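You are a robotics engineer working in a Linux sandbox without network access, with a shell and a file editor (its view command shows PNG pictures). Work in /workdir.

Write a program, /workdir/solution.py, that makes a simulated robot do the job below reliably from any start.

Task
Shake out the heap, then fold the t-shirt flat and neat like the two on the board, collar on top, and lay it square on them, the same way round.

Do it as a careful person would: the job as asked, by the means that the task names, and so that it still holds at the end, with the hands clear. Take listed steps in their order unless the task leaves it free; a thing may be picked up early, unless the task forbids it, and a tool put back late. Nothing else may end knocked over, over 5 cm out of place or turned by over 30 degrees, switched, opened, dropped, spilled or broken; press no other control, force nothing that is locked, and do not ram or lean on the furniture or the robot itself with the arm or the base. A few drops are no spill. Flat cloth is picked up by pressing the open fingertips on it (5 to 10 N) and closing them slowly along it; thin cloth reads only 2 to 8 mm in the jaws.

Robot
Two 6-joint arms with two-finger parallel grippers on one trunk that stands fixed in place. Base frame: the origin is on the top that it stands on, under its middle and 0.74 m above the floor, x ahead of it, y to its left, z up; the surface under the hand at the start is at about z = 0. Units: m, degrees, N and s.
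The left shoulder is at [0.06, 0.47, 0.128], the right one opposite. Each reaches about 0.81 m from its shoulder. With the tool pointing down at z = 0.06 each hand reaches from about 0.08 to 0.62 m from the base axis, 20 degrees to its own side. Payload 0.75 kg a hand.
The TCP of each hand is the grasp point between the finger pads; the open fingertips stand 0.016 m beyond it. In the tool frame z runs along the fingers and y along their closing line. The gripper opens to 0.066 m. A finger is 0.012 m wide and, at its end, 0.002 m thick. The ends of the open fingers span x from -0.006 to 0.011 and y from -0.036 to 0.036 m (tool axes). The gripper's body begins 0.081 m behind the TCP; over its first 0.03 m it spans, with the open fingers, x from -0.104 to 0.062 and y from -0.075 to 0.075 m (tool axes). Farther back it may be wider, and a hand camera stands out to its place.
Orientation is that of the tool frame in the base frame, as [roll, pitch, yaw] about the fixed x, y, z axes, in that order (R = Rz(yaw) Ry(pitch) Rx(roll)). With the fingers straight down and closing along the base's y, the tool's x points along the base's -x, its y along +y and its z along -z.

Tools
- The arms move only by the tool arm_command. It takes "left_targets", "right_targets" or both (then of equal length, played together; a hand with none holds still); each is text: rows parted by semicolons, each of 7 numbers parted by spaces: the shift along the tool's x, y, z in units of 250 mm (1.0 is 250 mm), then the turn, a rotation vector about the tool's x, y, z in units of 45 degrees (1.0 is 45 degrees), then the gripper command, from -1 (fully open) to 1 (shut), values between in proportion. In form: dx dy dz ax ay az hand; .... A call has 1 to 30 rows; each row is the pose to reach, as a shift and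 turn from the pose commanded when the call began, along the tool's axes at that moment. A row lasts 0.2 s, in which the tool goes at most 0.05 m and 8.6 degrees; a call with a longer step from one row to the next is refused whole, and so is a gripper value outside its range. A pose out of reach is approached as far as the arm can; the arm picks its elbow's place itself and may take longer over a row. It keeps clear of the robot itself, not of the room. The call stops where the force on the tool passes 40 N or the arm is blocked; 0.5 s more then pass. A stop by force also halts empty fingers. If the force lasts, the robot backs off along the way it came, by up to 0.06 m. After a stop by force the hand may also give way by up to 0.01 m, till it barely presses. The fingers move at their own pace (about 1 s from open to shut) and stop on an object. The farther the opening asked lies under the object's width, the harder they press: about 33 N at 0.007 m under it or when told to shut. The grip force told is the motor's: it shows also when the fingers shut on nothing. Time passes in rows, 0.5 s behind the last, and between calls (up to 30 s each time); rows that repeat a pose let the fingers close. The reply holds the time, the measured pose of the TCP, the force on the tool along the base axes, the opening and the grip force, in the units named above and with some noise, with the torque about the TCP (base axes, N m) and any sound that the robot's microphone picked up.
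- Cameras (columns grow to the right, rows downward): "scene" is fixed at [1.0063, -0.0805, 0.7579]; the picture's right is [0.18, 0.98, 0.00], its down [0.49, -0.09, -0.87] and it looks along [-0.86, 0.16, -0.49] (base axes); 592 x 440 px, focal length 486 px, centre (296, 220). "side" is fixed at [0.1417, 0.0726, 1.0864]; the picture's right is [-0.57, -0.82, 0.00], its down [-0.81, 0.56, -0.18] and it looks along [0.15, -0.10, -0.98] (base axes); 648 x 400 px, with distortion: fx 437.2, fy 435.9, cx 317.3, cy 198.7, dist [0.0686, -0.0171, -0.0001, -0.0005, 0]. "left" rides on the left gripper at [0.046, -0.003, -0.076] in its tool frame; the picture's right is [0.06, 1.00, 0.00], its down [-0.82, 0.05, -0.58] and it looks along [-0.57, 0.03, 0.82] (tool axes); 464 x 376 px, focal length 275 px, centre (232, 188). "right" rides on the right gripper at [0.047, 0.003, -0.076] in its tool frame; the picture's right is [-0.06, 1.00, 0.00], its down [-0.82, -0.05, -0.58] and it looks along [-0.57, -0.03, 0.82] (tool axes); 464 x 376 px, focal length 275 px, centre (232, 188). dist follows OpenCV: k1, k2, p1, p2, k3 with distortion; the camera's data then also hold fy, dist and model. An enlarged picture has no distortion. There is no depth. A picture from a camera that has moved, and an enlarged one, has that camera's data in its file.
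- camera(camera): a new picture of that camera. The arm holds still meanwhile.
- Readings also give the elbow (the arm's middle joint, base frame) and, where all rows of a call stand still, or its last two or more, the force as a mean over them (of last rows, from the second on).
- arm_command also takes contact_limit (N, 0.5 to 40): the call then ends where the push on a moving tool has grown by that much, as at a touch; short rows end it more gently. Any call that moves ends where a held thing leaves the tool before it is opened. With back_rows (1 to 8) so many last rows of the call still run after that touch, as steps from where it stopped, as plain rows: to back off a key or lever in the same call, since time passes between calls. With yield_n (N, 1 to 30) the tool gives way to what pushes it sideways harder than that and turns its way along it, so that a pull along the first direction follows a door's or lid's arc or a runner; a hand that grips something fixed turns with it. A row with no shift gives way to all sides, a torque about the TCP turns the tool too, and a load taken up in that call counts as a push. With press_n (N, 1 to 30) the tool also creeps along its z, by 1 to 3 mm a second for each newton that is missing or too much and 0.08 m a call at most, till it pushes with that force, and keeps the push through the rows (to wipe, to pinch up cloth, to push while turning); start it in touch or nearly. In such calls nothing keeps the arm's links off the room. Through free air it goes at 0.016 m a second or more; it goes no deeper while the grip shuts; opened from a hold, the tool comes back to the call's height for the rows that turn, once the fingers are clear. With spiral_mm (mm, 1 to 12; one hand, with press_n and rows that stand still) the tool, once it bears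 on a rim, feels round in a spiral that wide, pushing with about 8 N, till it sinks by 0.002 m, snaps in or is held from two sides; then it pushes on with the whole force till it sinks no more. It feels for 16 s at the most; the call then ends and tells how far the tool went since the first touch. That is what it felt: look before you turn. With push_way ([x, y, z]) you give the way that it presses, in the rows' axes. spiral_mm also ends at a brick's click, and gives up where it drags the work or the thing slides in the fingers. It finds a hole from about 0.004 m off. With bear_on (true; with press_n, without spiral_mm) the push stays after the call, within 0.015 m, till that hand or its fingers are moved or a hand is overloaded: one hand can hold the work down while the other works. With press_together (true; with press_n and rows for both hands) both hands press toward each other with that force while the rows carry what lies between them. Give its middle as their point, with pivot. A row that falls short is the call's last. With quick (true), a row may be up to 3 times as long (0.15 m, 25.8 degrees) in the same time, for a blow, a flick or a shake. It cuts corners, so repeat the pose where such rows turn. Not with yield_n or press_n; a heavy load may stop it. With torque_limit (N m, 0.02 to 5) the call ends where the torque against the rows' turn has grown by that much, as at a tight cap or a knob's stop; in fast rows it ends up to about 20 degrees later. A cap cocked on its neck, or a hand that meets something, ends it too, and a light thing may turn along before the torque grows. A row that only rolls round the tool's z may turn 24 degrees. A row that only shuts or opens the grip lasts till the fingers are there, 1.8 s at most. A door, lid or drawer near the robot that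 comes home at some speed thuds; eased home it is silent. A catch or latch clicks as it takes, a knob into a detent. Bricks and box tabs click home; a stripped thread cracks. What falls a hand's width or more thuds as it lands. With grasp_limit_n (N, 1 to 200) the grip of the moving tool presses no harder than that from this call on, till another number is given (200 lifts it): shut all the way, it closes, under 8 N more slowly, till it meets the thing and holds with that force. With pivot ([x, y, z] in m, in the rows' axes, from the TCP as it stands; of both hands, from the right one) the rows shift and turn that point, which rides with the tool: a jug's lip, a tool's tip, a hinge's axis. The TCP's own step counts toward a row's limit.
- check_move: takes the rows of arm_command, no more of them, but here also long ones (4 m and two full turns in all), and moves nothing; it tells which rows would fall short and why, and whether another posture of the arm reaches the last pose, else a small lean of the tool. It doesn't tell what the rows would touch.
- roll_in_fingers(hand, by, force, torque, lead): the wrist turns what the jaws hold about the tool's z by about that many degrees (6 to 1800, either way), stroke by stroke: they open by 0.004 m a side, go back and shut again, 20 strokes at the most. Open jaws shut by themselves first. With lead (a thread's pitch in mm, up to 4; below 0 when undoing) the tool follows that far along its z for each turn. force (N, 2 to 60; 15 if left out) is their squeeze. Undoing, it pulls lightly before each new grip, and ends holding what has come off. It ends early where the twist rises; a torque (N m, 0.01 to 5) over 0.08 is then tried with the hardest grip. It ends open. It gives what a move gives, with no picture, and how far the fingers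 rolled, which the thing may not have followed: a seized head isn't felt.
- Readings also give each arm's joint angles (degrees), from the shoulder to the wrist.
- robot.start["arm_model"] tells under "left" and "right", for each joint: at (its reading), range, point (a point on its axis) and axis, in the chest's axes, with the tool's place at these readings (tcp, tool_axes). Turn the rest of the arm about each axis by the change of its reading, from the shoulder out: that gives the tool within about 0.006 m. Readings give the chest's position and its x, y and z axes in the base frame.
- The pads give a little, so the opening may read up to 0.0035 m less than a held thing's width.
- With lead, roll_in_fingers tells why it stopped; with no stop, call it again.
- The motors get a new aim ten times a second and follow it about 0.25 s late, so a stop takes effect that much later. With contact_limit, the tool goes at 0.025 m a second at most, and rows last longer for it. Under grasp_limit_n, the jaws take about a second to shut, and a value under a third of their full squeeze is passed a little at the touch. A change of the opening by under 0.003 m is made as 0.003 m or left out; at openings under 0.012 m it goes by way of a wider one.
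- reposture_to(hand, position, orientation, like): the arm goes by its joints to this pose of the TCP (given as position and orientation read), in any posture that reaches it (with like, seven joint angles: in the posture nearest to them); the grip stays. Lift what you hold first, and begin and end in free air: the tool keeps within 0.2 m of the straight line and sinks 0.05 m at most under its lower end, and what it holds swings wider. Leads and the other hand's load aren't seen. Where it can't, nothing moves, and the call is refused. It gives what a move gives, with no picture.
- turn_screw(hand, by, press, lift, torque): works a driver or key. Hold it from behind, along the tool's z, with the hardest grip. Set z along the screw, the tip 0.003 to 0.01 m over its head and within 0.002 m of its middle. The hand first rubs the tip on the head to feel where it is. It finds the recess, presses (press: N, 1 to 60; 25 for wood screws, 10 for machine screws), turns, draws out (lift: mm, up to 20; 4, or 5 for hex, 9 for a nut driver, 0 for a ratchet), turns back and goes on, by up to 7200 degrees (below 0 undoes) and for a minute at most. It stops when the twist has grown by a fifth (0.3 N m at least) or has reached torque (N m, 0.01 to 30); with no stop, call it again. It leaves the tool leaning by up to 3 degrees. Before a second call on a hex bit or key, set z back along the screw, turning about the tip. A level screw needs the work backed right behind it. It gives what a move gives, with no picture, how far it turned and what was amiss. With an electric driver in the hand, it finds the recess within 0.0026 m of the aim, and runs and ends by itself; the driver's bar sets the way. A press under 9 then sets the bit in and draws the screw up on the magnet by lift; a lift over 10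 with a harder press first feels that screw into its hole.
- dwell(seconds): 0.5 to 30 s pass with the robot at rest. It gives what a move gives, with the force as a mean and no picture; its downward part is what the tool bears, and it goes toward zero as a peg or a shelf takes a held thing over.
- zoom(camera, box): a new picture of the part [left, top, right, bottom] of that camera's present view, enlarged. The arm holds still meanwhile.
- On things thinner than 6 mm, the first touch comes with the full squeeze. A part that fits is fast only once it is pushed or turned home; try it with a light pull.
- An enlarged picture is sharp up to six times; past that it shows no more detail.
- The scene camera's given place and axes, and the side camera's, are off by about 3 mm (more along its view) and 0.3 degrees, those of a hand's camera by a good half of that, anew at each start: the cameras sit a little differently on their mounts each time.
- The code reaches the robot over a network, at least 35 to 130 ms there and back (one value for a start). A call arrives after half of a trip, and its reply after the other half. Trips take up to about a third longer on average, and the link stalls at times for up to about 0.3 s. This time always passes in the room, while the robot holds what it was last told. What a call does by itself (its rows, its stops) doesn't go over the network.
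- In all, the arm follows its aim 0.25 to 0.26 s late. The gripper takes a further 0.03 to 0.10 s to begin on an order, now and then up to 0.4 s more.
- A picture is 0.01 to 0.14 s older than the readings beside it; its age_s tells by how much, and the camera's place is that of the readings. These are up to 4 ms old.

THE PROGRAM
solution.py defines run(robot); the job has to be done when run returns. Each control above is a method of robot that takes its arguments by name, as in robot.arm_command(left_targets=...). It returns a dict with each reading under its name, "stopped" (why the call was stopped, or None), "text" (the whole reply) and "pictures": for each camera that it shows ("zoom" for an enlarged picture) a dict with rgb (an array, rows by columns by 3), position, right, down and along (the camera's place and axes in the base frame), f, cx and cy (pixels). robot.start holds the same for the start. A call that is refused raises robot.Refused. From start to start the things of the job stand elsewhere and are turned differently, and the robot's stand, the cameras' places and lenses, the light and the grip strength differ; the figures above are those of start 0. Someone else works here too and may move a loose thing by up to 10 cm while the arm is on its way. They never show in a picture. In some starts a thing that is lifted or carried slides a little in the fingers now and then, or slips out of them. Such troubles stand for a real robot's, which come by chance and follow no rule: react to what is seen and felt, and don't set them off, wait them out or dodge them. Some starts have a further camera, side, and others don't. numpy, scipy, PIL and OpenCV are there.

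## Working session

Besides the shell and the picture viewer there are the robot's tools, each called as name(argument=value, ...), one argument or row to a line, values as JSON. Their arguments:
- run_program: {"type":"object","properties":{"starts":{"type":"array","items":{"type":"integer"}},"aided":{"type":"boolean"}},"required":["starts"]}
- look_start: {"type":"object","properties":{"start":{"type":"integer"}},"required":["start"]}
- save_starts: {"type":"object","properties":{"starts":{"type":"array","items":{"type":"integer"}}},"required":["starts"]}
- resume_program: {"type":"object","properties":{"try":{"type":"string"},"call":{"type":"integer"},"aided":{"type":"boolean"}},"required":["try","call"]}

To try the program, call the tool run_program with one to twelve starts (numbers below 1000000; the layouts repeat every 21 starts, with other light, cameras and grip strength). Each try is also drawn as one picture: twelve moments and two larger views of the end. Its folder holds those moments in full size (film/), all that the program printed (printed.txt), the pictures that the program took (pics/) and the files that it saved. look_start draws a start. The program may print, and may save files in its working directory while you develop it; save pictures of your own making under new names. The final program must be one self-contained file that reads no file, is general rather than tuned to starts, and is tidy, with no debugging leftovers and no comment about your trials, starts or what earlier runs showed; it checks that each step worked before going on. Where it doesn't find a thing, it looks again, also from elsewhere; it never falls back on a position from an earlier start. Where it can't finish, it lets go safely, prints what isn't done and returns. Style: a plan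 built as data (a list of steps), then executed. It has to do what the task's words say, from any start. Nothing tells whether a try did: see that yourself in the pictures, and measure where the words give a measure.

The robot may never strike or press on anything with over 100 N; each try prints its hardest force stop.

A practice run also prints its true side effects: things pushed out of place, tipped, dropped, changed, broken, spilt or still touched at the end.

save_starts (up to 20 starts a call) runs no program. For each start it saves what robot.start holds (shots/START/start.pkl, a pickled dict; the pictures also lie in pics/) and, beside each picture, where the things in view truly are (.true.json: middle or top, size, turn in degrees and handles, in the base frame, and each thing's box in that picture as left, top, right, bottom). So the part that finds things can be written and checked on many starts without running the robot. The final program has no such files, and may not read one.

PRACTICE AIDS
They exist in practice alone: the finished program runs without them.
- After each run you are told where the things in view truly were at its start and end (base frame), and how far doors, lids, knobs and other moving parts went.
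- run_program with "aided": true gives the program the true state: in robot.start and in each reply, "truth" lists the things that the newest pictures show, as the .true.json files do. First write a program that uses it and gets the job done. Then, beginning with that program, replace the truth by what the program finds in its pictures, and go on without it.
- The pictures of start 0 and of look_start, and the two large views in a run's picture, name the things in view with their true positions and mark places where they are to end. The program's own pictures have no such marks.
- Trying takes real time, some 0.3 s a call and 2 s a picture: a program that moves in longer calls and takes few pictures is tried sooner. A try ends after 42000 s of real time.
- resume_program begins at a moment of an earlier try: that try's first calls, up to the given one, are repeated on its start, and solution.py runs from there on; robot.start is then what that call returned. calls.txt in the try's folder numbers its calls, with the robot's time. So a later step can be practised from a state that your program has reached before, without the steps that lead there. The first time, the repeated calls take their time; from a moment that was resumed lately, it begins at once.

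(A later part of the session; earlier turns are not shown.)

```bash
cd /workdir; cat sim/cloth.py; cat sim/t3.py; cat sim/mkheap.py; cat tmp/v6.py tmp/util.py tmp/show.py
```

```text
import numpy as np
from jit import jit
# shirt pattern: s across, t from hem
PAT = dict(hw=0.168, L=0.44, neck=0.054, sh=0.405, pit=0.28, tipu=(0.265, 0.355), tipl=(0.212, 0.255))
def mesh(h=0.018, double=True, P=PAT):
    nx = int(round(P['hw'] / h)) * 2; na = int(round(P['pit'] / h)); nb = int(round((P['sh'] - P['pit']) / h)); ns = max(3, int(round(0.09 / h)))
    ids = {}; uv = []; tris = []; tside = []; tuv = []
    def vid(key, p):
        if key not in ids: ids[key] = len(uv); uv.append(p)
        return ids[key]
    for side in ((0, 1) if double else (0,)):
        def body(i, j):
            s = (2 * i / nx - 1) * P['hw']; a = abs(s)
            top = P['L'] - (P['L'] - P['sh']) * (a - P['neck']) / (P['hw'] - P['neck']) if a >= P['neck'] else P['L'] - (0.045 if side == 0 and double else 0.018) * np.sqrt(1 - (a / P['neck']) ** 2)
            t = P['pit'] * j / na if j <= na else P['pit'] + (top - P['pit']) * (j - na) / nb
            seam = (i in (0, nx) and j <= na) or (j == na + nb and a >= P['neck'] - 1e-6)
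            return vid(('b', i, j, 0 if seam else side), (s, t))
        def slv(sg, i, j):
            if i == 0: return body(nx if sg > 0 else 0, na + j)
            a = np.array([P['hw'], P['pit'] + (P['sh'] - P['pit']) * j / nb]); b = np.array(P['tipl']) + (np.array(P['tipu']) - P['tipl']) * j / nb
            p = a + (b - a) * i / ns
            return vid(('s', sg, i, j, 0 if j in (0, nb) else side), (sg * p[0], p[1]))
        def quad(a, b, c, d, k):
            for t in ([(a, b, c), (a, c, d)] if k % 2 else [(a, b, d), (b, c, d)]): tris.append(t); tside.append(side)
        for i in range(nx):
            for j in range(na + nb): quad(body(i, j), body(i + 1, j), body(i + 1, j + 1), body(i, j + 1), i + j + 1)
        for sg in (-1, 1):
            for i in range(ns):
                for j in range(nb): quad(slv(sg, i, j), slv(sg, i + 1, j), slv(sg, i + 1, j + 1), slv(sg, i, j + 1), i + j + (ns + nb) % 2 + 1)
    uv = np.array(uv); T = np.array(tris); tside = np.array(tside)
    u, v = uv[T[:, 1]] - uv[T[:, 0]], uv[T[:, 2]] - uv[T[:, 0]]
    fl = ((u[:, 0] * v[:, 1] - u[:, 1] * v[:, 0]) < 0) != (tside == 1); T[fl] = T[fl][:, ::-1]
    lay = np.zeros(len(uv)); lay[np.unique(T[tside == 0])] += 1; lay[np.unique(T[tside == 1])] -= 1
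    key = [ids['b', 0, 0, 0], ids['b', nx, 0, 0], ids['s', -1, ns, nb, 0], ids['s', 1, ns, nb, 0], ids['b', nx // 2, na + nb, int(double)]]
    return uv, T, tside, lay if double else lay * 0, key
broad = jit('''
def broad(X:'v',V:'v',T:'i',nt:int,TE:'i',E:'i',own:'i',LO:'v',HI:'v',head:'i',nxt:'i',ent:'i',stamp:'i',CP:'i',cap:int,UV:'v',vm:'v',tau:float,rad:float,cell:float):
    for i in range(8192): head[i]=-1
    ne=0
    nc=0
    ic=1.0/cell
    v0=vm[0]
    for t in range(nt):
        a=T[3*t]
        b=T[3*t+1]
        c=T[3*t+2]
        lo=min(min(X[a],X[b]),X[c])
        hi=max(max(X[a],X[b]),X[c])
        lo=lo+min(min(min(V[a],V[b]),V[c])-v0,0.0)*tau-rad*0.5
        hi=hi+max(max(max(V[a],V[b]),V[c])-v0,0.0)*tau+rad*0.5
        hi=min(hi,lo+0.1)
        LO[t]=lo
        HI[t]=hi
        stamp[t]=-1
        for ix in range(floor(vx(lo)*ic),floor(vx(hi)*ic)+1):
          for iy in range(floor(vy(lo)*ic),floor(vy(hi)*ic)+1):
            for iz in range(floor(vz(lo)*ic),floor(vz(hi)*ic)+1):
                k=(ix*331+iy*23+iz*2477)&8191
                e=head[k]
                while e>=0:
                    u=ent[e]
                    e=nxt[e]
                    if u==t or stamp[u]==t: continue
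                    stamp[u]=t
                    if anylt(hi,LO[u]) or anylt(HI[u],lo): continue
                    if nc>cap-20: continue
                    for w in range(2):
                        p=t
                        q=u
                        if w:
                            p=u
                            q=t
                        for j in range(3):
                            v=T[3*p+j]
                            if own[v]!=p or v==T[3*q] or v==T[3*q+1] or v==T[3*q+2]: continue
                            m=(V[v]-v0)*tau
                            if anylt(X[v]+max(m,0.0)+rad*0.5,LO[q]) or anylt(HI[q],X[v]+min(m,0.0)-rad*0.5): continue
                            CP[5*nc]=0
                            CP[5*nc+1]=v
                            CP[5*nc+2]=T[3*q]
                            CP[5*nc+3]=T[3*q+1]
                            CP[5*nc+4]=T[3*q+2]
                            nc+=1
                    for j in range(3):
                        e1=TE[3*t+j]
                        if e1<0: continue
                        a=E[2*e1]
                        b=E[2*e1+1]
                        l1=min(X[a],X[b])+min(min(V[a],V[b])-v0,0.0)*tau-rad
                        h1=max(X[a],X[b])+max(max(V[a],V[b])-v0,0.0)*tau+rad
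                        for jj in range(3):
                            e2=TE[3*u+jj]
                            if e2<0: continue
                            c=E[2*e2]
                            d=E[2*e2+1]
                            if a==c or a==d or b==c or b==d: continue
                            if anylt(h1,min(X[c],X[d])+min(min(V[c],V[d])-v0,0.0)*tau) or anylt(max(X[c],X[d])+max(max(V[c],V[d])-v0,0.0)*tau,l1): continue
                            CP[5*nc]=1
                            CP[5*nc+1]=a
                            CP[5*nc+2]=b
                            CP[5*nc+3]=c
                            CP[5*nc+4]=d
                            nc+=1
                if ne<400000:
                    ent[ne]=t
                    nxt[ne]=head[k]
                    head[k]=ne
                    ne+=1
    return nc
''')
narrow = jit('''
def narrow(X:'v',V:'v',CP:'i',nc:int,CI:'i',CW:'v',CN:'v',UV:'v',tau:float,th:float,mar:float):
    n=0
    for k in range(nc):
        a=CP[5*k+1]
        b=CP[5*k+2]
        c=CP[5*k+3]
        d=CP[5*k+4]
        if CP[5*k]==0:
            u=X[c]-X[b]
            v=X[d]-X[b]
            r=X[a]-X[b]
            uu=dot(u,u)
            uv=dot(u,v)
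            vv=dot(v,v)
            ru=dot(r,u)
            rv=dot(r,v)
            de=1.0/(uu*vv-uv*uv+1e-16)
            s=(ru*vv-rv*uv)*de
            t=(rv*uu-ru*uv)*de
            if s<-0.12 or t<-0.12 or s+t>1.12: continue
            nn=r-u*s-v*t
            s=max(s,0.0)
            t=max(t,0.0)
            de=1.0/max(s+t,1.0)
            s*=de
            t*=de
            w=vec(1.0,s+t-1.0,-s,-t)
            nn=r-u*s-v*t
        else:
            u=X[b]-X[a]
            v=X[d]-X[c]
            r=X[a]-X[c]
            uu=dot(u,u)
            uv=dot(u,v)
            vv=dot(v,v)
            de=uu*vv-uv*uv
            if de<0.02*uu*vv: continue
            ru=dot(r,u)
            rv=dot(r,v)
            de=1.0/de
            s=(uv*rv-vv*ru)*de
            if s<0.02 or s>0.98: continue
            t=(uu*rv-uv*ru)*de
            if t<0.02 or t>0.98: continue
            w=vec(1.0-s,s,t-1.0,-t)
            nn=r+u*s-v*t
        dd=sqrt(dot(nn,nn))
        if dd<0.00025: continue
        nn=nn/dd
        vn=dot(nn,V[a]*vx(w)+V[b]*vy(w)+V[c]*vz(w)+V[d]*vw(w))
        if dd+min(vn,0.0)*tau>th+mar: continue
        CI[4*n]=a
        CI[4*n+1]=b
        CI[4*n+2]=c
        CI[4*n+3]=d
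        CW[n]=w
        CN[n]=vec(vx(nn),vy(nn),vz(nn),min(th,dd+0.0002))
        n+=1
    return n
''')
sub = jit('''
def sub(X:'v',P:'v',V:'v',W:'f',n:int,E:'i',EL:'v',ne:int,B:'i',BK:'v',nb:int,CI:'i',CW:'v',CN:'v',nc:int,AI:'i',AV:'v',na:int,TI:'i',TD:'f',ntet:int,
        GZ:'f',PN:'v',steps:int,dt:float,drag:float,damp:float,kb:float,mu:float,mug:float):
    g=vec(0.0,0.0,-9.81)*dt
    xy=vec(1.0,1.0,0.0)
    idt=1.0/dt
    for it in range(steps):
        for i in range(n):
            P[i]=X[i]
            X[i]+=(V[i]*drag+g)*dt
        for k in range(na): X[AI[k]]=P[AI[k]]+AV[k]*dt
        for k in range(ntet):
            x0=X[TI[k]]
            for i in range(n):
                d=X[i]-x0
                l=dot(d,d)
                m=TD[k*n+i]
                if l>m*m and W[i]>0.0: X[i]=x0+d*(m/sqrt(l))
        for k in range(nb):
            a=B[4*k]
            b=B[4*k+1]
            c=B[4*k+2]
            e=B[4*k+3]
            w=BK[k]
            x0=X[a]
            d=(X[b]-x0)*vy(w)+(X[c]-x0)*vz(w)+(X[e]-x0)*vw(w)
            x0=P[a]
            d=d*kb+(d-(P[b]-x0)*vy(w)-(P[c]-x0)*vz(w)-(P[e]-x0)*vw(w))*damp
            X[a]-=d*vx(w)*W[a]
            X[b]-=d*vy(w)*W[b]
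            X[c]-=d*vz(w)*W[c]
            X[e]-=d*vw(w)*W[e]
        for k in range(ne):
            a=E[2*k]
            b=E[2*k+1]
            d=X[a]-X[b]
            l=sqrt(dot(d,d))+1e-9
            w=EL[k]
            m=l-vx(w)
            if m<0.0: m*=vz(w)
            else: m*=vy(w)
            d*=(m+0.15*vy(w)*dot(d,d-P[a]+P[b])/l)/(l*(W[a]+W[b]+1e-9))
            X[a]-=d*W[a]
            X[b]+=d*W[b]
        for k in range(nc):
            a=CI[4*k]
            b=CI[4*k+1]
            c=CI[4*k+2]
            e=CI[4*k+3]
            w=CW[k]
            nn=CN[k]
            x0=X[a]
            d=(X[b]-x0)*vy(w)+(X[c]-x0)*vz(w)+(X[e]-x0)*vw(w)
            m=vw(nn)-dot(d,nn)
            if m<=0.0: continue
            x0=P[a]
            d-=(P[b]-x0)*vy(w)+(P[c]-x0)*vz(w)+(P[e]-x0)*vw(w)
            nn*=vec(1.0,1.0,1.0)
            d-=nn*dot(d,nn)
            d=nn*m-d*min(1.0,mu*m/(sqrt(dot(d,d))+1e-12))
            u=w*vec(W[a],W[b],W[c],W[e])
            l=u*w
            d/=vx(l)+vy(l)+vz(l)+vw(l)+0.02
            X[a]+=d*vx(u)
            X[b]+=d*vy(u)
            X[c]+=d*vz(u)
            X[e]+=d*vw(u)
        for i in range(n):
            x0=X[i]
            nn=PN[i]
            m=GZ[i]-dot(x0,nn)
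            if m>0.0 and W[i]>0.0:
                d=x0-P[i]
                d-=nn*dot(d,nn)
                x0+=nn*m-d*min(1.0,mug*m/(sqrt(dot(d,d))+1e-12))
                X[i]=x0
            V[i]=(x0-P[i])*idt
    return 0
''')
# nearest obstacle plane per vertex. boxes: centre, (cos,sin,0), half sizes, (radius of rounding)
obst = jit('''
def obst(X:'v',n:int,O:'v',no:int,GZ:'f',PN:'v',th:float):
    for i in range(n):
        best=9.0
        x=X[i]
        bn=vec(0.0,0.0,1.0)
        for k in range(no):
            r=x-O[5*k]
            q=vec(dot(r,O[5*k+1]),dot(r,O[5*k+2]),dot(r,O[5*k+3]))
            h=O[5*k+4]
            rad=vw(h)
            d=(q-max(min(q,h),-h))*vec(1.0,1.0,1.0)
            l=sqrt(dot(d,d))
            if l-rad>=best: continue
            if l<1e-6:
                e=h-abs(q)
                d=vec(0.0,0.0,1.0)
                l=-vz(e)
                if -vx(e)>l:
                    l=-vx(e)
                    d=vec(vx(q)/(abs(vx(q))+1e-12),0.0,0.0)
                if -vy(e)>l:
                    l=-vy(e)
                    d=vec(0.0,vy(q)/(abs(vy(q))+1e-12),0.0)
            else: d=d/l
            best=l-rad
            bn=O[5*k+1]*vx(d)+O[5*k+2]*vy(d)+O[5*k+3]*vz(d)
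        PN[i]=bn
        GZ[i]=dot(x,bn)+min(th-best,0.0004)
    return 0
''')
def v4(a):
    a = np.asarray(a, 'f4'); o = np.zeros(a.shape[:-1] + (4,), 'f4'); o[..., :a.shape[-1]] = a; return o
class Cloth:
    def __init__(s, h=0.018, double=True, bend=0.02, mu=0.5, mug=0.5, th=0.0025, shear=0.25, comp=0.05):
        s.uv, T, s.tside, s.lay, s.key = mesh(h, double); s.T = np.ascontiguousarray(T, 'i4'); n = s.n = len(s.uv); s.h = h; s.double = double
        s.mu, s.mug, s.th, s.bend = mu, mug, th, bend
        ed = {}
        for t, tri in enumerate(T):
            for j in range(3): ed.setdefault(tuple(sorted((tri[j], tri[(j + 1) % 3]))), []).append((t, j))
        keys = list(ed); np.random.RandomState(0).shuffle(keys); s.E = np.array(keys, 'i4'); s.TE = -np.ones((len(T), 3), 'i4'); B = []; K = []
        for e, k in enumerate(keys):
            l = ed[k]; s.TE[l[0]] = e
            if len(l) == 2 and s.tside[l[0][0]] == s.tside[l[1][0]]:
                q = [*k] + [T[t][(j + 2) % 3] for t, j in l]; w = np.linalg.svd(np.vstack([np.ones(4), s.uv[q].T]))[2][-1]; B.append(q); K.append(w)
        s.B = np.array(B, 'i4'); s.BK = np.array(K, 'f4')
        d = s.uv[s.E[:, 0]] - s.uv[s.E[:, 1]]; L = np.linalg.norm(d, axis=1); diag = np.abs(d).min(1) > 0.45 * np.abs(d).max(1)
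        s.EL = v4(np.stack([L, np.where(diag, shear, 1.0), np.where(diag, comp * shear, comp)], 1))
        s.own = np.zeros(n, 'i4'); s.own[T.ravel()] = np.repeat(np.arange(len(T)), 3)
        z = lambda *a: np.zeros(a, 'f4'); zi = lambda *a: np.zeros(a, 'i4'); s.cap = 300000
        s.X, s.P, s.V, s.PN, s.GZ = z(n, 4), z(n, 4), z(n, 4), z(n, 4), z(n); s.W = np.ones(n, 'f4'); s.UV = v4(s.uv)
        s.LO, s.HI, s.head, s.nxt, s.ent, s.stamp = z(len(T), 4), z(len(T), 4), zi(8192), zi(400000), zi(400000), zi(len(T))
        s.CP, s.CI, s.CW, s.CN = zi(s.cap * 5), zi(s.cap * 4), z(s.cap, 4), z(s.cap, 4); s.O = z(0, 5, 4); s.still = 0
    def flat(s, c=(0, 0), ang=0, up=True):
        a = np.radians(ang); e = np.array([np.cos(a), np.sin(a)]); r = np.array([e[1], -e[0]]) * (1 if up else -1)
        s.X[:, :2] = np.array(c) + np.outer(s.uv[:, 1] - 0.22, e) + np.outer(s.uv[:, 0], r); s.X[:, 2] = 0.004 + s.lay * 0.0013 * (1 if up else -1); s.V[:] = 0; s.still = 0
    def boxes(s, bs):
        s.O = np.array([[[*c, 0], [*R[:, 0], 0], [*R[:, 1], 0], [*R[:, 2], 0], [*h, r]] for c, R, h, r in bs], 'f4')
    def step(s, ai=None, target=None, tet=(), T=0.02, dt=0.001, inner=4):
        if ai is None or not len(ai):
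            if s.still > 12: return
            ai = np.zeros(0, 'i4'); av = np.zeros((0, 4), 'f4')
        else: ai = np.asarray(ai, 'i4'); av = v4((target - s.X[ai, :3]) / T); s.still = 0
        s.W[:] = 1; s.W[ai] = 0
        TI = np.array([t[0] for t in tet], 'i4'); TD = np.array([t[1] for t in tet], 'f4')
        X0 = s.X.copy(); vm = s.V.mean(0, keepdims=True)
        nc = broad(s.X, s.V, s.T, len(s.T), s.TE, s.E, s.own, s.LO, s.HI, s.head, s.nxt, s.ent, s.stamp, s.CP, s.cap, s.UV, vm, T, s.th + 0.002, s.h * 1.7)
        for i in range(round(T / dt / inner)):
            m = narrow(s.X, s.V, s.CP, nc, s.CI, s.CW, s.CN, s.UV, inner * dt, s.th, 0.0008)
            obst(s.X, s.n, s.O, len(s.O), s.GZ, s.PN, s.th / 2)
            sub(s.X, s.P, s.V, s.W, s.n, s.E, s.EL, len(s.E), s.B, s.BK, len(s.B), s.CI, s.CW, s.CN, m, ai, av, len(ai), TI, TD, len(TI), s.GZ, s.PN, inner, dt, 1 - 1.5 * dt, 0.06, s.bend, s.mu, s.mug)
        s.stat = nc, m
        s.still = s.still + 1 if np.percentile(np.abs(s.X - X0).max(1), 98) < 0.012 * T else 0
raster = jit('''
def raster(Q:'v',T:'i',nt:int,Z:'f',ID:'i',BA:'v',w:int,h:int):
    for t in range(nt):
        a=Q[T[3*t]]
        b=Q[T[3*t+1]]
        c=Q[T[3*t+2]]
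        if vz(min(min(a,b),c))<=0.0: continue
        lo=max(min(min(a,b),c),0.0)
        hi=min(max(max(a,b),c),vec(w-1,h-1,0.0))
        u=b-a
        v=c-a
        de=vx(u)*vy(v)-vy(u)*vx(v)
        if abs(de)<1e-9 or vx(lo)>w or vy(lo)>h: continue
        de=1.0/de
        for y in range(floor(vy(lo)),floor(vy(hi))+1):
            for x in range(floor(vx(lo)),floor(vx(hi))+1):
                px=x+0.5-vx(a)
                py=y+0.5-vy(a)
                s=(px*vy(v)-py*vx(v))*de
                r=(py*vx(u)-px*vy(u))*de
                if s<0.0 or r<0.0 or s+r>1.0: continue
                z=vz(a+u*s+v*r)
                k=y*w+x
                if z>Z[k]:
                    Z[k]=z
                    ID[k]=t
                    BA[k]=vec(1.0-s-r,s,r)
    return 0
''')
from fake import *
import sys; sys.path.insert(0,'../tmp'); from util import tile,project
from multiprocessing import Pool
def cam(r,n):
    return json.load(open(f'/workdir/runs/006_start{r}/pics/{n}.json')),cv2.imread(f'/workdir/runs/006_start{r}/pics/{n}.png')[...,::-1]
V=[(20,'022_scene',[.24,0,.42]),(20,'035_scene',[.3,.08,.33]),(20,'042_side',[.28,.1,0])]
def crop(p,im,P):
    u,v=project(p,P); im=cv2.copyMakeBorder(im,200,200,200,200,0); u=int(u)+200; v=int(v)+200; return im[v-150:v+150,u-130:u+130]
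def job(k):
    f=Fake(20,state=lambda c:c.flat((.3,.1),0),**k); c=f.c; c.boxes([((0,0,-.1),I3,(2,2,.1),0)]); c.flat((.3,.1),0); out=[]
    def move(ids,tos,dur):
        ai=[np.where(np.linalg.norm(c.uv-c.uv[i],axis=1)<.026)[0] for i in ids]; p0=[c.X[a,:3]-c.X[i,:3] for a,i in zip(ai,ids)]; a0=c.X[ids,:3].copy(); n=int(dur/.02)
        for j in range(n):
            u=.5-.5*np.cos(np.pi*(j+1)/n); c.step(np.concatenate(ai),np.vstack([q*(1-.6*u*(q.ptp()>.03 if 0 else np.ptp(q)>.03))+a+(np.array(t)-a)*u for q,a,t in zip(p0,a0,tos)]))
    def shot(i):
        p,im=cam(*V[i][:2]); p.pop('dist',0); H,W=im.shape[:2]; out.append(crop(p,f.render(np.array(p['position']),np.stack([p['right'],p['down'],p['along']],1),p['f'],p['cx'],p['cy'],W,H,False),V[i][2]))
    K=c.key
    move([K[0]],[[.24,.02,.7]],2); move([K[0]],[[.24,.02,.56]],.3); move([K[0]],[[.24,.02,.7]],.3); move([K[0]],[[.24,.02,.7]],1.5); shot(0); print(k,np.linalg.norm(c.X[K,:3]-c.X[K[0],:3],axis=1).round(3))
    for x,z,d in ((.3,.52,1.5),(.3,.39,.3),(.3,.52,.3),(.3,.52,1)): move(K[:2],[[x,.225,z],[x,-.065,z]],d)
    shot(1)
    for x,z,d in ((.45,.46,1),(.1,.05,2.5)): move(K[:2],[[x,.225,z],[x,-.065,z]],d)
    for j in range(40): c.step()
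    shot(2)
    c.flat((.3,.1)); i=np.argmin(np.linalg.norm(c.uv-[.05,.2],axis=1)); move([i],[[.25,.1,.45]],1.5); move([i],[[.25,.1,.08]],1.5)
    for j in range(50): c.step()
    out.append(f.top((.25,.1),.6,260)); print(np.ptp(c.X[:,:3],axis=0)); return np.vstack(out)
Ks=[dict(bend=b,shear=s,comp=c,mu=.7,mug=.6) for b,s,c in ((.015,.25,.05),(.015,.25,1),(.015,1,1),(.05,.25,1),(.05,1,1),(.12,.5,1))]
with Pool(2) as P: R=P.map(job,Ks)
real=np.vstack([crop(*cam(r,n),Q) for r,n,Q in V]+[np.zeros((260,260,3),'u1')])
cv2.imwrite('../tmp/o.png',np.hstack([real]+R)[...,::-1])
import os,sys
from cloth import *
os.makedirs('heaps',exist_ok=True)
for k in range(int(sys.argv[1]),int(sys.argv[2])):
    r=np.random.RandomState(k); c=Cloth(.018,True,bend=.025,mu=.7,mug=.7,th=.003); G=[((0,0,-.1),np.eye(3),(2,2,.1),0)]; c.boxes(G); c.flat(up=k%2)
    def move(i,f,dur):
        ai=np.where(np.linalg.norm(c.X[:,:3]-c.X[i,:3],axis=1)<.016)[0]; p0=c.X[ai,:3]-c.X[i,:3]; n=int(dur/.02); a=c.X[i,:3].copy()
        for j in range(n): c.step(ai,p0+f(a,(j+1)/n))
    i=r.randint(c.n); move(i,lambda a,u:a+(np.array([0,0,.55])-a)*(.5-.5*np.cos(np.pi*u)),1.6); ph=r.uniform(0,6)
    wall=[]
    for a in np.arange(6)*np.pi/3:
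        n=np.array([np.cos(a),np.sin(a),0]); z=n*.3+[0,0,.954]; x=np.cross([-n[1],n[0],0],z); wall.append((n*.13,np.stack([x,[-n[1],n[0],0],z],1),(.05,.2,.3),0))
    move(i,lambda a,u:a,.4); c.boxes(G+wall)
    move(i,lambda a,u:np.array([.05*np.sin(u*9+ph)*np.sin(u*3),.05*np.cos(u*7+ph)*np.sin(u*3),.55-.45*u]),2.)
    for j in range(30): c.step()
    c.boxes(G); c.still=0
    for j in range(60): c.step()
    print(k,np.round(np.ptp(c.X[:,:3],axis=0),3)); np.save(f'heaps/{k}.npy',c.X[:,:3])
exec(open('/workdir/src/a_base.py').read())
from util import load,tile,project
import glob,os,sys
def top(p,z=0):
    u,v=project(p,raised(GRID,z)); H,W=p['rgb'].shape[:2]
    return cv2.remap(p['rgb'].astype('f4'),(u-.5).astype('f4'),(v-.5).astype('f4'),cv2.INTER_LINEAR,borderMode=cv2.BORDER_REPLICATE),(u>1)&(u<W-1)&(v>1)&(v<H-1)
FRONT=distance(GRID,[.18,.1])<.15
ims=[]
ss=sorted(int(os.path.basename(d)) for d in glob.glob('/workdir/shots/*'))
for s in ss[int(sys.argv[1]):int(sys.argv[2])]:
    S=load(s); o=[]
    for k in ('side','scene'):
        im,seen=top(S['pictures'][k]); 
        w=np.median(im[FRONT&seen],0); L=np.log((cv2.GaussianBlur(im,(0,0),1.2)+4)/(w+4)); g=L.mean(2); ch=np.linalg.norm(L-g[...,None],axis=2)
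        gr=np.hypot(*np.gradient(g))
        ok=seen&(gr<.011)&(ch<.06)&(abs(g)<.4)
        ok=~grown(~(depth_in(ok)>-.003),.003)
        core=largest(depth_in(ok)>.012,FRONT); fr=grown(core,.018)
        a=(im*seen[...,None]).astype('u1'); a[fr]=a[fr]*.7+np.array([0,70,0]); o.append(cv2.resize(a[::-1,::-1],None,fx=.5,fy=.5,interpolation=cv2.INTER_AREA))
    a=np.hstack(o); cv2.putText(a,str(s),(3,14),0,.5,(0,255,255),1); ims.append(a)
cv2.imwrite('/workdir/tmp/o.png',tile(ims,4)[...,::-1])
import pickle,numpy as np,cv2,json
def project(p,P):
    P=np.asarray(P,float)-np.asarray(p['position'])
    z=P@np.asarray(p['along']); x=P@np.asarray(p['right'])/z; y=P@np.asarray(p['down'])/z
    if p.get('dist') is not None:
        k1,k2,p1,p2,k3=p['dist']; r=x*x+y*y; s=1+k1*r+k2*r*r+k3*r**3
        bad=r>1.5
        x,y=x*s+2*p1*x*y+p2*(r+2*x*x), y*s+p1*(r+2*y*y)+2*p2*x*y
        z=np.where(bad,-1,z)
    u=p['f']*x+p['cx']; v=p.get('fy',p['f'])*y+p['cy']
    return np.where(z>0,u,-1e4),np.where(z>0,v,-1e4)
def ortho(p,x0=-0.7,x1=0.8,y0=-0.75,y1=0.85,res=0.003,z=0.0):
    xs=np.arange(x1,x0,-res); ys=np.arange(y1,y0,-res)
    X,Y=np.meshgrid(xs,ys,indexing='ij')
    u,v=project(p,np.stack([X,Y,np.full_like(X,z)],-1))
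    return cv2.remap(p['rgb'],(u-.5).astype(np.float32),(v-.5).astype(np.float32),cv2.INTER_LINEAR)
def load(s): return pickle.load(open(f'/workdir/shots/{s}/start.pkl','rb'))
def tile(ims,n):
    h=max(i.shape[0] for i in ims);w=max(i.shape[1] for i in ims)
    r=(len(ims)+n-1)//n
    o=np.zeros((r*h,n*w,3),np.uint8)
    for k,i in enumerate(ims): o[k//n*h:k//n*h+i.shape[0],k%n*w:k%n*w+i.shape[1]]=i
    return o
import sys,glob,os,re
from util import *
def sheet(run,pat,scale=.5,n=6,out='o.png',sel=None):
    ims=[]
    fs=[f for f in sorted(glob.glob(f'/workdir/runs/{run}/pics/*.png')) if re.search(pat,os.path.basename(f)) and not os.path.basename(f).startswith('000')]
    if sel: fs=[fs[i] for i in sel if i<len(fs)]
    for f in fs:
        a=cv2.resize(cv2.imread(f),None,fx=scale,fy=scale,interpolation=cv2.INTER_AREA); cv2.putText(a,run[-2:]+':'+os.path.basename(f)[:-4],(3,14),0,.45,(0,255,255),1); ims.append(a)
    return ims
if __name__=='__main__':
    pat,scale,n=sys.argv[1],float(sys.argv[2]),int(sys.argv[3]); ims=[]
    for r in sys.argv[4:]:
        ims+=sheet(r,pat,scale)
        while len(ims)%n: ims.append(np.zeros((1,1,3),np.uint8))
    cv2.imwrite('/workdir/tmp/o.png',tile(ims,n))
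```

```bash
cd /workdir; cat dev/lib0.py dev/e3.py; ls runs/006_start20 runs/006_start20/pics | head -80; cat runs/006_start20/calls.txt | cut -c1-200 | head -70
```

```text
import time, json, pickle
import numpy as np, cv2
from scipy.spatial.transform import Rotation as Rot, Slerp

SH = {'left': np.array([0.06, 0.47, 0.128]), 'right': np.array([0.06, -0.47, 0.128])}
def unit(v):
    v = np.asarray(v, float); return v / np.linalg.norm(v)
def rpy(o): return Rot.from_euler('xyz', o, degrees=True).as_matrix()
def frame(z, x):
    z = unit(z); x = np.asarray(x, float); x = unit(x - z * (x @ z))
    return np.stack([x, np.cross(z, x), z], 1)
def down(az, tilt=0.0, roll=0.0):
    """fingers down, leaning outward by tilt toward azimuth az; camera side toward -az, then rolled"""
    a = np.radians(az); t = np.radians(tilt)
    h = np.array([np.cos(a), np.sin(a), 0])
    z = h * np.sin(t) + np.array([0, 0, -np.cos(t)])
    x = -h * np.cos(t) + np.array([0, 0, -np.sin(t)])
    return frame(z, x) @ Rot.from_euler('z', roll, degrees=True).as_matrix()
def azim(hand, p):
    d = np.asarray(p)[:2] - SH[hand][:2]; return np.degrees(np.arctan2(d[1], d[0]))
def project(p, P):
    P = np.asarray(P, float) - np.asarray(p['position'])
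    z = P @ np.asarray(p['along']); x = P @ np.asarray(p['right']) / z; y = P @ np.asarray(p['down']) / z
    if p.get('dist') is not None:
        k1, k2, p1, p2, k3 = p['dist']; r = x * x + y * y; s = 1 + k1 * r + k2 * r * r + k3 * r ** 3
        x, y = x * s + 2 * p1 * x * y + p2 * (r + 2 * x * x), y * s + p1 * (r + 2 * y * y) + 2 * p2 * x * y
    return np.stack([p['f'] * x + p['cx'], p.get('fy', p['f']) * y + p['cy']], -1)

LOG = open('log.txt', 'w')
def say(*a): print(*a, file=LOG, flush=True)
def planar_ok(h, p, tilt, margin=0.012):
    r = np.linalg.norm(np.asarray(p)[:2] - SH[h][:2]) - 0.2 * np.sin(np.radians(tilt)); z = p[2] - 0.128 + 0.2 * np.cos(np.radians(tilt))
    d = np.hypot(r, z)
    if d > 0.6058 - margin or d < 0.12: return False
    a1 = np.degrees(np.arctan2(r, z) - np.arccos((0.3058 ** 2 + d * d - 0.09) / (2 * 0.3058 * d)))
    a2 = np.degrees(np.arctan2(r, z) + np.arccos((0.09 + d * d - 0.3058 ** 2) / (2 * 0.3 * d)))
    return -100 < a1 - 11.22 < 67 and 5 < 180 - tilt - a2 < 122
def min_tilt(h, p, pref=0):
    for t in sorted(range(0, 140, 2), key=lambda t: abs(t - pref)):
        if planar_ok(h, p, t): return t
    say('UNREACHABLE', h, p); return pref

class Bot:
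    def __init__(s, robot):
        s.r = robot; s.last = robot.start; s.t0 = time.time(); s.n = 0
        s.cams = dict(robot.start.get('pictures', {}))
        s.p = {}; s.R = {}; s.g = {}
        for h in SH:
            s.sync(h); s.g[h] = -1.0 if s.last[h + '_opening'] > 0.03 else 1.0
    def pos(s, h): return np.array(s.last[h + '_position'])
    def rot(s, h): return rpy(s.last[h + '_orientation'])
    def sync(s, h): s.p[h] = s.pos(h); s.R[h] = s.rot(h)
    def log(s, tag, hs=SH):
        L = s.last; o = f"[{s.n} t={L['time_s']:.1f} w={time.time()-s.t0:.0f}] {tag} stop={L['stopped']}"
        for h in hs:
            o += f"\n    {h[0]} cmd={np.round(s.p[h],3).tolist()} p={L[h+'_position']} dR={np.round(np.degrees(Rot.from_matrix(s.rot(h)@s.R[h].T).as_rotvec()),1).tolist()} F={L[h+'_contact_force']} op={L[h+'_opening']} gf={L[h+'_grip_force']} q={L[h+'_joint angles']}"
        say(o)
    def truth(s):
        for t in s.last.get('truth', []) or []:
            if 'shirt' in t['name'] and 'tub' not in t['name']: say('   TRUTH', t)
    def call(s, name, **k):
        s.n += 1
        r = getattr(s.r, name)(**k)
        if 'left_position' in r: s.last = r
        return r
    def rows(s, paths, tag='', **k):
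        """paths: hand -> list of (p,R,g)"""
        n = max(len(v) for v in paths.values())
        paths = {h: list(v) + [v[-1]] * (n - len(v)) for h, v in paths.items()}
        for i in range(0, n, 30):
            a = {}
            for h, v in paths.items():
                t = []
                for p, R, g in v[i:i + 30]:
                    d = s.R[h].T @ (p - s.p[h]) / 0.25
                    w = Rot.from_matrix(s.R[h].T @ R).as_rotvec() / (np.pi / 4)
                    t.append(' '.join(f'{x:.5f}' for x in [*d, *w, g]))
                a[h + '_targets'] = '; '.join(t)
            r = s.call('arm_command', **a, **k)
            for h, v in paths.items():
                s.p[h], s.R[h], s.g[h] = v[i:i + 30][-1]
            s.log(tag, paths)
            if r['stopped']:
                say(r['text'][:600])
                for h in paths: s.sync(h)
                return r
        return r
    def line(s, h, ways, step=0.04, turn=7.5, n=None):
        out = []; p0, R0, g0 = s.p[h], s.R[h], s.g[h]
        for w in ways:
            p1 = p0 if w[0] is None else np.asarray(w[0], float); R1 = R0 if len(w) < 2 or w[1] is None else w[1]
            g = g0 if len(w) < 3 else w[2]
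            rv = Rot.from_matrix(R0.T @ R1).as_rotvec()
            m = n or max(1, int(np.ceil(max(np.linalg.norm(p1 - p0) / step, np.degrees(np.linalg.norm(rv)) / turn))))
            for j in range(1, m + 1):
                out.append((p0 + (p1 - p0) * j / m, R0 @ Rot.from_rotvec(rv * j / m).as_matrix(), g))
            p0, R0, g0 = p1, R1, g
        return out
    def go(s, h, p=None, R=None, g=None, step=0.04, turn=7.5, **k):
        return s.rows({h: s.line(h, [(p, R, s.g[h] if g is None else g)], step, turn)}, 'go', **k)
    def both(s, L, Rr, step=0.04, turn=7.5, **k):
        n = max(len(s.line('left', [L], step, turn)), len(s.line('right', [Rr], step, turn)))
        return s.rows({'left': s.line('left', [L], n=n), 'right': s.line('right', [Rr], n=n)}, 'both', **k)
    def grip(s, h, g, n=1, **k):
        return s.rows({h: [(s.p[h], s.R[h], g)] * n}, 'grip', **k)
    def repost(s, h, p, R, **k):
        r = s.call('reposture_to', hand=h, position=[float(x) for x in p], orientation=[float(x) for x in Rot.from_matrix(R).as_euler('xyz', degrees=True)], **k)
        s.p[h] = np.array(p, float); s.R[h] = R; s.log('repost', [h]); return r
    def cam(s, c):
        r = s.call('camera', camera=c); s.cams[c] = r['pictures'][c]; say(f'[{s.n} w={time.time()-s.t0:.0f}] cam', c); s.truth(); return s.cams[c]
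    def zoom(s, c, P, rad):
        p = s.cams[c]; uv = project(p, P); k = rad * p['f'] / ((np.asarray(P) - p['position']) @ p['along'])
        H, W = p['rgb'].shape[:2]
        box = [max(0, uv[0] - k), max(0, uv[1] - k), min(W, uv[0] + k), min(H, uv[1] + k)]
        if box[2] - box[0] < 10 or box[3] - box[1] < 10: return None
        r = s.call('zoom', camera=c, box=[int(x) for x in box]); say(f'[{s.n} w={time.time()-s.t0:.0f}] zoom', c, r['pictures']['zoom']['rgb'].shape); s.truth()
        return r['pictures']['zoom']

    def state(s, h):
        R = s.R[h]; p = s.p[h]; a = np.radians(azim(h, p)); hz = np.array([np.cos(a), np.sin(a), 0])
        t = np.degrees(np.arctan2(R[:, 2] @ hz, -R[2, 2])); D = down(np.degrees(a), t).T @ R
        return np.array([*p, t, np.degrees(np.arctan2(D[1, 0], D[0, 0]))])
    def play(s, ways, tag='', speed=1.0, **k):
        """ways: list of {hand: (p, tilt, roll, g)} (+ 'n': rows); poses lie in the arm's plane"""
        hs = [h for h in SH if any(h in w for w in ways)]
        cur = {h: s.state(h) for h in hs}; g = {h: s.g[h] for h in hs}; out = {h: [] for h in hs}
        pose = lambda h, v: (v[:3].copy(), down(azim(h, v[:3]), v[3], v[4]))
        last = {h: (s.p[h], s.R[h]) for h in hs}
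        for w in ways:
            to = {}
            for h in hs:
                to[h] = cur[h].copy()
                if h in w:
                    p, t, r, gg = (list(w[h]) + [None] * 4)[:4]
                    if p is not None: to[h][:3] = p
                    to[h][3] = min_tilt(h, to[h][:3], to[h][3] if t is None else t)
                    if r is not None: to[h][4] = r
                    if gg is not None: g[h] = gg
            n = w.get('n', 1); sp = w.get('speed', speed)
            while True:
                ok = True; seg = {}
                for h in hs:
                    seg[h] = [pose(h, cur[h] + (to[h] - cur[h]) * j / n) for j in range(1, n + 1)]
                    for a, c in zip([last[h]] + seg[h], seg[h]):
                        if np.linalg.norm(a[0] - c[0]) > 0.048 * sp or np.degrees(Rot.from_matrix(a[1].T @ c[1]).magnitude()) > 8.3 * max(1, sp if n < 40 else 3): ok = False
                if ok: break
                n += 1
            for h in hs:
                out[h] += [(p, R, g[h]) for p, R in seg[h]]; last[h] = seg[h][-1]; cur[h] = to[h]
        if max([speed] + [w.get('speed', 0) for w in ways]) > 1: k['quick'] = True
        return s.rows(out, tag, **k)
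    def T(s):
        for t in s.last.get('truth', []) or []:
            if t['name'] == 'junior t-shirt': s.tt = t
        return s.tt
    def look(s):
        s.cam('scene'); s.cam('side'); return s.T()
def run(robot):
    b = Bot(robot)
    key = round(float(robot.start['pictures']['scene']['position'][0]), 3), round(float(robot.start['pictures']['scene']['position'][1]), 3)
    V = VARIANTS[key]; say('variant', V)
    T = b.T(); c = np.array(T['centre']); other = {'left': 'right', 'right': 'left'}
    PARK = {'left': [0.3, 0.5, 0.3], 'right': [0.25, -0.45, 0.3]}
    def pinch(h, P, cdir=None, g0=-1):
        P = np.array([P[0], P[1], 0.024]); t = min_tilt(h, P + [0, 0, 0.1]); roll = 0
        if t == 0 and cdir is not None:
            roll = (azim(h, P) + 90 - np.degrees(np.arctan2(cdir[1], cdir[0])) + 90) % 180 - 90
        b.play([{h: (P + [0, 0, 0.13], t, roll, g0), 'speed': 2.5}, {h: (P + [0, 0, 0.02], t), 'speed': 1}, {h: (P, t), 'n': 1}], 'pinch-down')
        R = b.R[h]
        b.rows({h: [(P, R, g0)] * 4 + [(P, R, g) for g in np.linspace(g0, 1, 5)[1:]] + [(P, R, 1)] * 2}, 'pinch', press_n=7, push_way=[float(x) for x in R.T @ [0, 0, -1]])
        b.p[h] = b.pos(h) - [0, 0, 0.003]
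        b.cam(h)
    def hang(h, H, extra=None):
        p = b.p[h]
        w = [{h: (p + [0, 0, 0.15], None, None)}, {h: (p * 0.4 + np.array(H) * 0.6 + [0, 0, 0.05], 70, 0), 'speed': 1.7}, {h: (H, 105, 0), 'speed': 1.7}]
        if extra: w[0].update(extra[0]); w[1].update(extra[1])
        b.play(w, 'lift')
        H = np.array(H); w = []
        for i in range(3): w += [{h: (H - [0, 0, 0.14], 100), 'speed': 3.1}, {h: (H, 105), 'speed': 3.1}]
        b.play(w + [{h: (H,), 'n': 2}], 'shake')
        T = b.look(); K = np.array(T['own_corners'] + [T['neck']])
        say('HANG dist', np.round(np.linalg.norm(K - b.pos(h), axis=1), 3), 'z', K[:, 2])
        return K
    def rope(h, K, A, B, zend):
        L = b.pos(h)[2] - K[:, 2].min() + 0.02; A = np.array(A); B = np.array(B)
        b.play([{h: ([*A, min(L + 0.01, 0.66)], 90)}, {h: ([*B, zend], 45)}], 'rope')
        T = b.look(); return np.array(T['own_corners'] + [T['neck']])
    def airgrab(h, P):
        P = np.array(P); P[2] = max(P[2], 0.085); a = np.radians(azim(h, P)); d = np.array([np.cos(a), np.sin(a), 0])
        b.play([{h: (P - d * 0.12 + [0, 0, 0.02], 80, 0, -1), 'speed': 2.5}], 'air-pre')
        b.cam(h)
        b.play([{h: (P + d * 0.015 + [0, 0, 0.005], 80), 'n': 3}, {h: (None,), 'n': 1}, {h: (None, None, None, 1), 'n': 6}], 'air-grab')
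        b.cam(h); b.look()
    def letgo(h):
        a = np.radians(azim(h, b.p[h])); d = np.array([np.cos(a), np.sin(a), 0])
        return [{h: (None, None, None, -1), 'n': 4}, {h: (b.p[h] - d * 0.1 + [0, 0, 0.04 if b.p[h][2] < 0.5 else 0], None), 'speed': 2}]
    def spread_lay(D):
        y0 = 0.08; z = 0.52
        b.play([{'left': ([0.3, y0 + D * 0.4, z], 75, 0), 'right': ([0.3, y0 - D * 0.4, z], 75, 0), 'speed': 1.5}, {'left': ([0.3, y0 + D / 2, z], 75), 'right': ([0.3, y0 - D / 2, z], 75)}], 'spread')
        b.look(); w = []
        W = lambda x, z, t: {'left': ([x, y0 + D / 2, z], t), 'right': ([x, y0 - D / 2, z], t)}
        for i in range(2): w += [dict(W(0.3, z - 0.13, 75), speed=3), dict(W(0.3, z, 75), speed=3)]
        b.play(w + [dict(W(0.3, z, 75), n=2)], 'shake2'); b.look()
        b.play([W(0.45, 0.46, 75), W(0.36, 0.3, 60), W(0.1, 0.05, 40)], 'lay'); b.look()
        l, r = letgo('left'), letgo('right')
        b.play([{**l[0], **r[0]}, {'left': (b.p['left'] + [0, 0.02, 0.15],), 'right': (b.p['right'] + [0, -0.02, 0.15],), 'speed': 2}, {'left': (PARK['left'], 0), 'right': (PARK['right'], 0), 'speed': 3}], 'release')
        b.look(); b.zoom('side', [0.25, 0.08, 0], 0.3); b.zoom('scene', [0.25, 0.08, 0], 0.3)
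    # heap
    if V['heap'] == 'top':
        P = np.array([c[0], c[1] - 0.005, V['z']])
        b.play([{'right': (P * [1, 1, 0] + [0, 0, 0.24], 0, 0), 'speed': 2.5}, {'right': (P, 0)}, {'right': (None, None, None, 1), 'n': 7}], 'heap')
        b.cam('right')
    else:
        K = np.array(T['own_corners']); k = K[V['k']]; d = unit(c[:2] - k[:2])
        b.play([{'right': ([k[0], k[1], 0.26], 0, 0), 'speed': 2.5}], 'over')
        pinch('right', k[:2] + d * 0.015, [-d[1], d[0]])
    HR, HL = [0.24, 0.0, 0.70], [0.24, 0.02, 0.70]
    K = hang('right', HR)
    for h in ('left', 'right'):
        o = other[h]
        if V['mode'] == 'table':
            if h == 'left': K = rope(o, K, [0.27, 0.06], [0.15, -0.22], 0.2)
            else: K = rope(o, K, [0.2, -0.06], [0.25, 0.3], 0.25)
            i = np.argmax(np.linalg.norm(K - b.pos(o), axis=1)); d = unit((b.pos(o) - K[i])[:2]); say('tip', i)
            L = np.linalg.norm(K[i] - b.pos(o))
            pinch(h, K[i][:2] + d * 0.02, [-d[1], d[0]] if V['across'] else d)
        else:
            i = np.argmin(K[:, 2]); L = np.linalg.norm(K[i] - b.pos(o))
            if V['mode'] == 'pair' and h == 'right':
                j = np.argmin(np.linalg.norm(K[:4] - b.pos(o), axis=1)); i = j ^ 1; L = np.linalg.norm(K[i] - b.pos(o)) + 0.02
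            elif V['mode'] == 'pair':
                i = min(V['pair'], key=lambda i: K[i, 2])
            say('tip', i, L)
            airgrab(h, K[i] + [0, 0, 0.025])
        if h == 'left':
            b.play(letgo('right'), 'letgo')
            K = hang('left', HL, [{'right': (b.p['right'] + [0, -0.1, 0],)}, {'right': ([0.2, -0.3, 0.3], 60, 0)}])
    spread_lay(min(L - 0.03, 0.58))
    print('done', V, b.T()['lies_open'])
runs/006_start20:
calls.txt
film
film.png
log.txt
pics
printed.txt
solution.py

runs/006_start20/pics:
000_left.json
000_left.png
000_right.json
000_right.png
000_scene.json
000_scene.png
000_side.json
000_side.png
005_right.json
005_right.png
009_scene.json
009_scene.png
010_side.json
010_side.png
012_left.json
012_left.png
015_left.json
015_left.png
016_scene.json
016_scene.png
017_side.json
017_side.png
022_scene.json
022_scene.png
023_side.json
023_side.png
025_right.json
025_right.png
028_right.json
028_right.png
029_scene.json
029_scene.png
030_side.json
030_side.png
032_scene.json
032_scene.png
033_side.json
033_side.png
035_scene.json
035_scene.png
036_side.json
036_side.png
038_scene.json
038_scene.png
039_side.json
039_side.png
041_scene.json
041_scene.png
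042_side.json
042_side.png
043_zoom.json
043_zoom.png
044_zoom.json
044_zoom.png
1 1.6 s arm_command
2 4.1 s arm_command
3 12.7 s arm_command
4 12.8 s camera
5 16.9 s arm_command
6 20.8 s arm_command
7 20.9 s camera
8 21.1 s camera
9 23.0 s arm_command
10 23.1 s camera
11 27.0 s arm_command
12 27.1 s camera
13 27.2 s camera
14 27.4 s camera
15 29.8 s arm_command
16 33.0 s arm_command
17 37.2 s arm_command
18 37.4 s camera
19 37.5 s camera
20 38.7 s arm_command
21 38.9 s camera
22 42.7 s arm_command
23 42.8 s camera
24 42.9 s camera
25 43.1 s camera
26 44.7 s arm_command
27 44.8 s camera
28 45.0 s camera
29 47.1 s arm_command
30 47.2 s camera
31 47.4 s camera
32 51.4 s arm_command
33 51.7 s camera
34 51.9 s camera
35 55.7 s arm_command
36 55.8 s camera
37 56.0 s camera
38 56.1 s zoom
39 56.2 s zoom
```

View /workdir/start0/pics/000_scene.png

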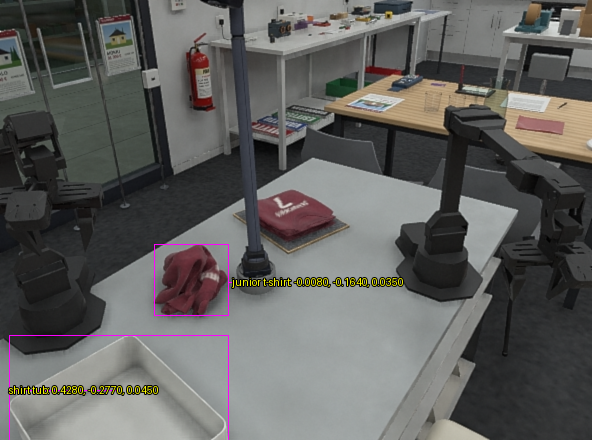

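View /workdir/start0/pics/000_side.png

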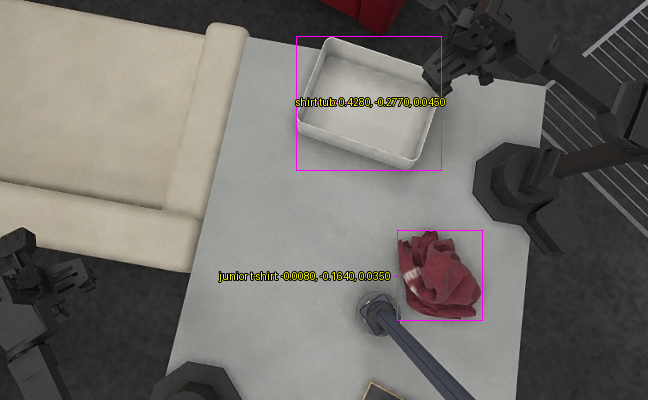

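```bash
cd /workdir/tmp; python3 show.py 'side|scene' 0.6 5 006_start20; cat lg.sh; bash lg.sh 006_start20 | cut -c1-260 | head -90
```

```text
grep -v TRUTH ../runs/$1/log.txt | grep -v ' cam \| zoom ' | sed -E 's/ dR=\[[^]]*\]//; s/ q=.*//; s/ w=[0-9]+//; s/ stop=None//; s/cmd=\[[^]]*\] //' | paste -sd' ' | sed 's/ \[\([0-9]* t=\)/\n[\1/g; s/  */ /g' | cut -c1-${2:-200}
variant {'heap': 'edge', 'k': 3, 'mode': 'pair', 'pair': [0, 1]}
[1 t=1.6] over r p=[0.0538, -0.1702, 0.2479] F=[-0.7, -5.1, -3.4] op=0.0659 gf=0.0
[2 t=4.1] pinch-down r p=[0.0409, -0.1616, 0.0243] F=[0.7, 0.9, 2.8] op=0.0659 gf=0.0
[3 t=12.7] pinch r p=[0.0416, -0.1614, 0.0219] F=[-1.2, -1.0, 7.6] op=0.0078 gf=11.3
[5 t=16.9] lift r p=[0.2308, 0.0063, 0.6942] F=[-2.8, -5.9, -10.2] op=0.0067 gf=8.7
[6 t=20.8] shake r p=[0.2311, 0.0066, 0.6931] F=[-4.5, -7.2, -11.3] op=0.0067 gf=9.0 HANG dist [0.271 0.43 0.394 0.021 0.198] z [0.423 0.275 0.304 0.69 0.5 ] tip 1 0.429745250119184
[9 t=23.0] air-pre l p=[0.2503, 0.1681, 0.3228] F=[0.2, 0.7, 2.3] op=0.0659 gf=0.0
[11 t=27.0] air-grab l p=[0.3164, 0.0527, 0.301] F=[-2.5, 1.9, 0.4] op=0.0022 gf=26.3
[15 t=29.8] letgo r p=[0.1972, -0.0905, 0.6991] F=[1.5, 3.9, 6.3] op=0.0655 gf=0.0
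[16 t=33.0] lift l p=[0.2354, 0.0117, 0.6929] F=[-2.1, 6.7, -9.4] op=0.0022 gf=25.8 r p=[0.2011, -0.3005, 0.307] F=[1.7, 0.3, 2.4] op=0.0655 gf=0.1
[17 t=37.2] shake l p=[0.2355, 0.01, 0.6933] F=[-2.3, 7.4, -9.9] op=0.0022 gf=26.2 HANG dist [0.309 0.03 0.34 0.496 0.456] z [0.408 0.677 0.356 0.204 0.245] tip 0 0.32945652360226635
[20 t=38.7] air-pre r p=[0.2578, -0.1677, 0.4433] F=[-2.7, -2.3, -4.0] op=0.0655 gf=0.0
[22 t=42.7] air-grab r p=[0.3327, -0.0512, 0.434] F=[-3.1, -2.9, 0.6] op=0.0015 gf=25.8
[26 t=44.7] spread l p=[0.2973, 0.2258, 0.5145] F=[2.0, -1.3, 4.4] op=0.0022 gf=25.9 r p=[0.2933, -0.065, 0.5166] F=[2.1, 4.2, 4.4] op=0.0015 gf=25.8
[29 t=47.1] shake2 l p=[0.3015, 0.2339, 0.508] F=[-1.7, 1.3, -5.1] op=0.0022 gf=25.9 r p=[0.2948, -0.0723, 0.5115] F=[-3.7, -3.1, -6.1] op=0.0015 gf=26.4
[32 t=51.4] lay l p=[0.108, 0.2302, 0.047] F=[0.4, -0.8, 3.0] op=0.0022 gf=25.9 r p=[0.1023, -0.0725, 0.0505] F=[0.8, 0.5, 3.2] op=0.0007 gf=25.7
[35 t=55.7] release l p=[0.294, 0.4945, 0.297] F=[-2.6, -0.4, -3.1] op=0.0659 gf=0.0 r p=[0.2428, -0.4544, 0.2973] F=[-1.9, -0.7, -4.1] op=0.0659 gf=0.1
```

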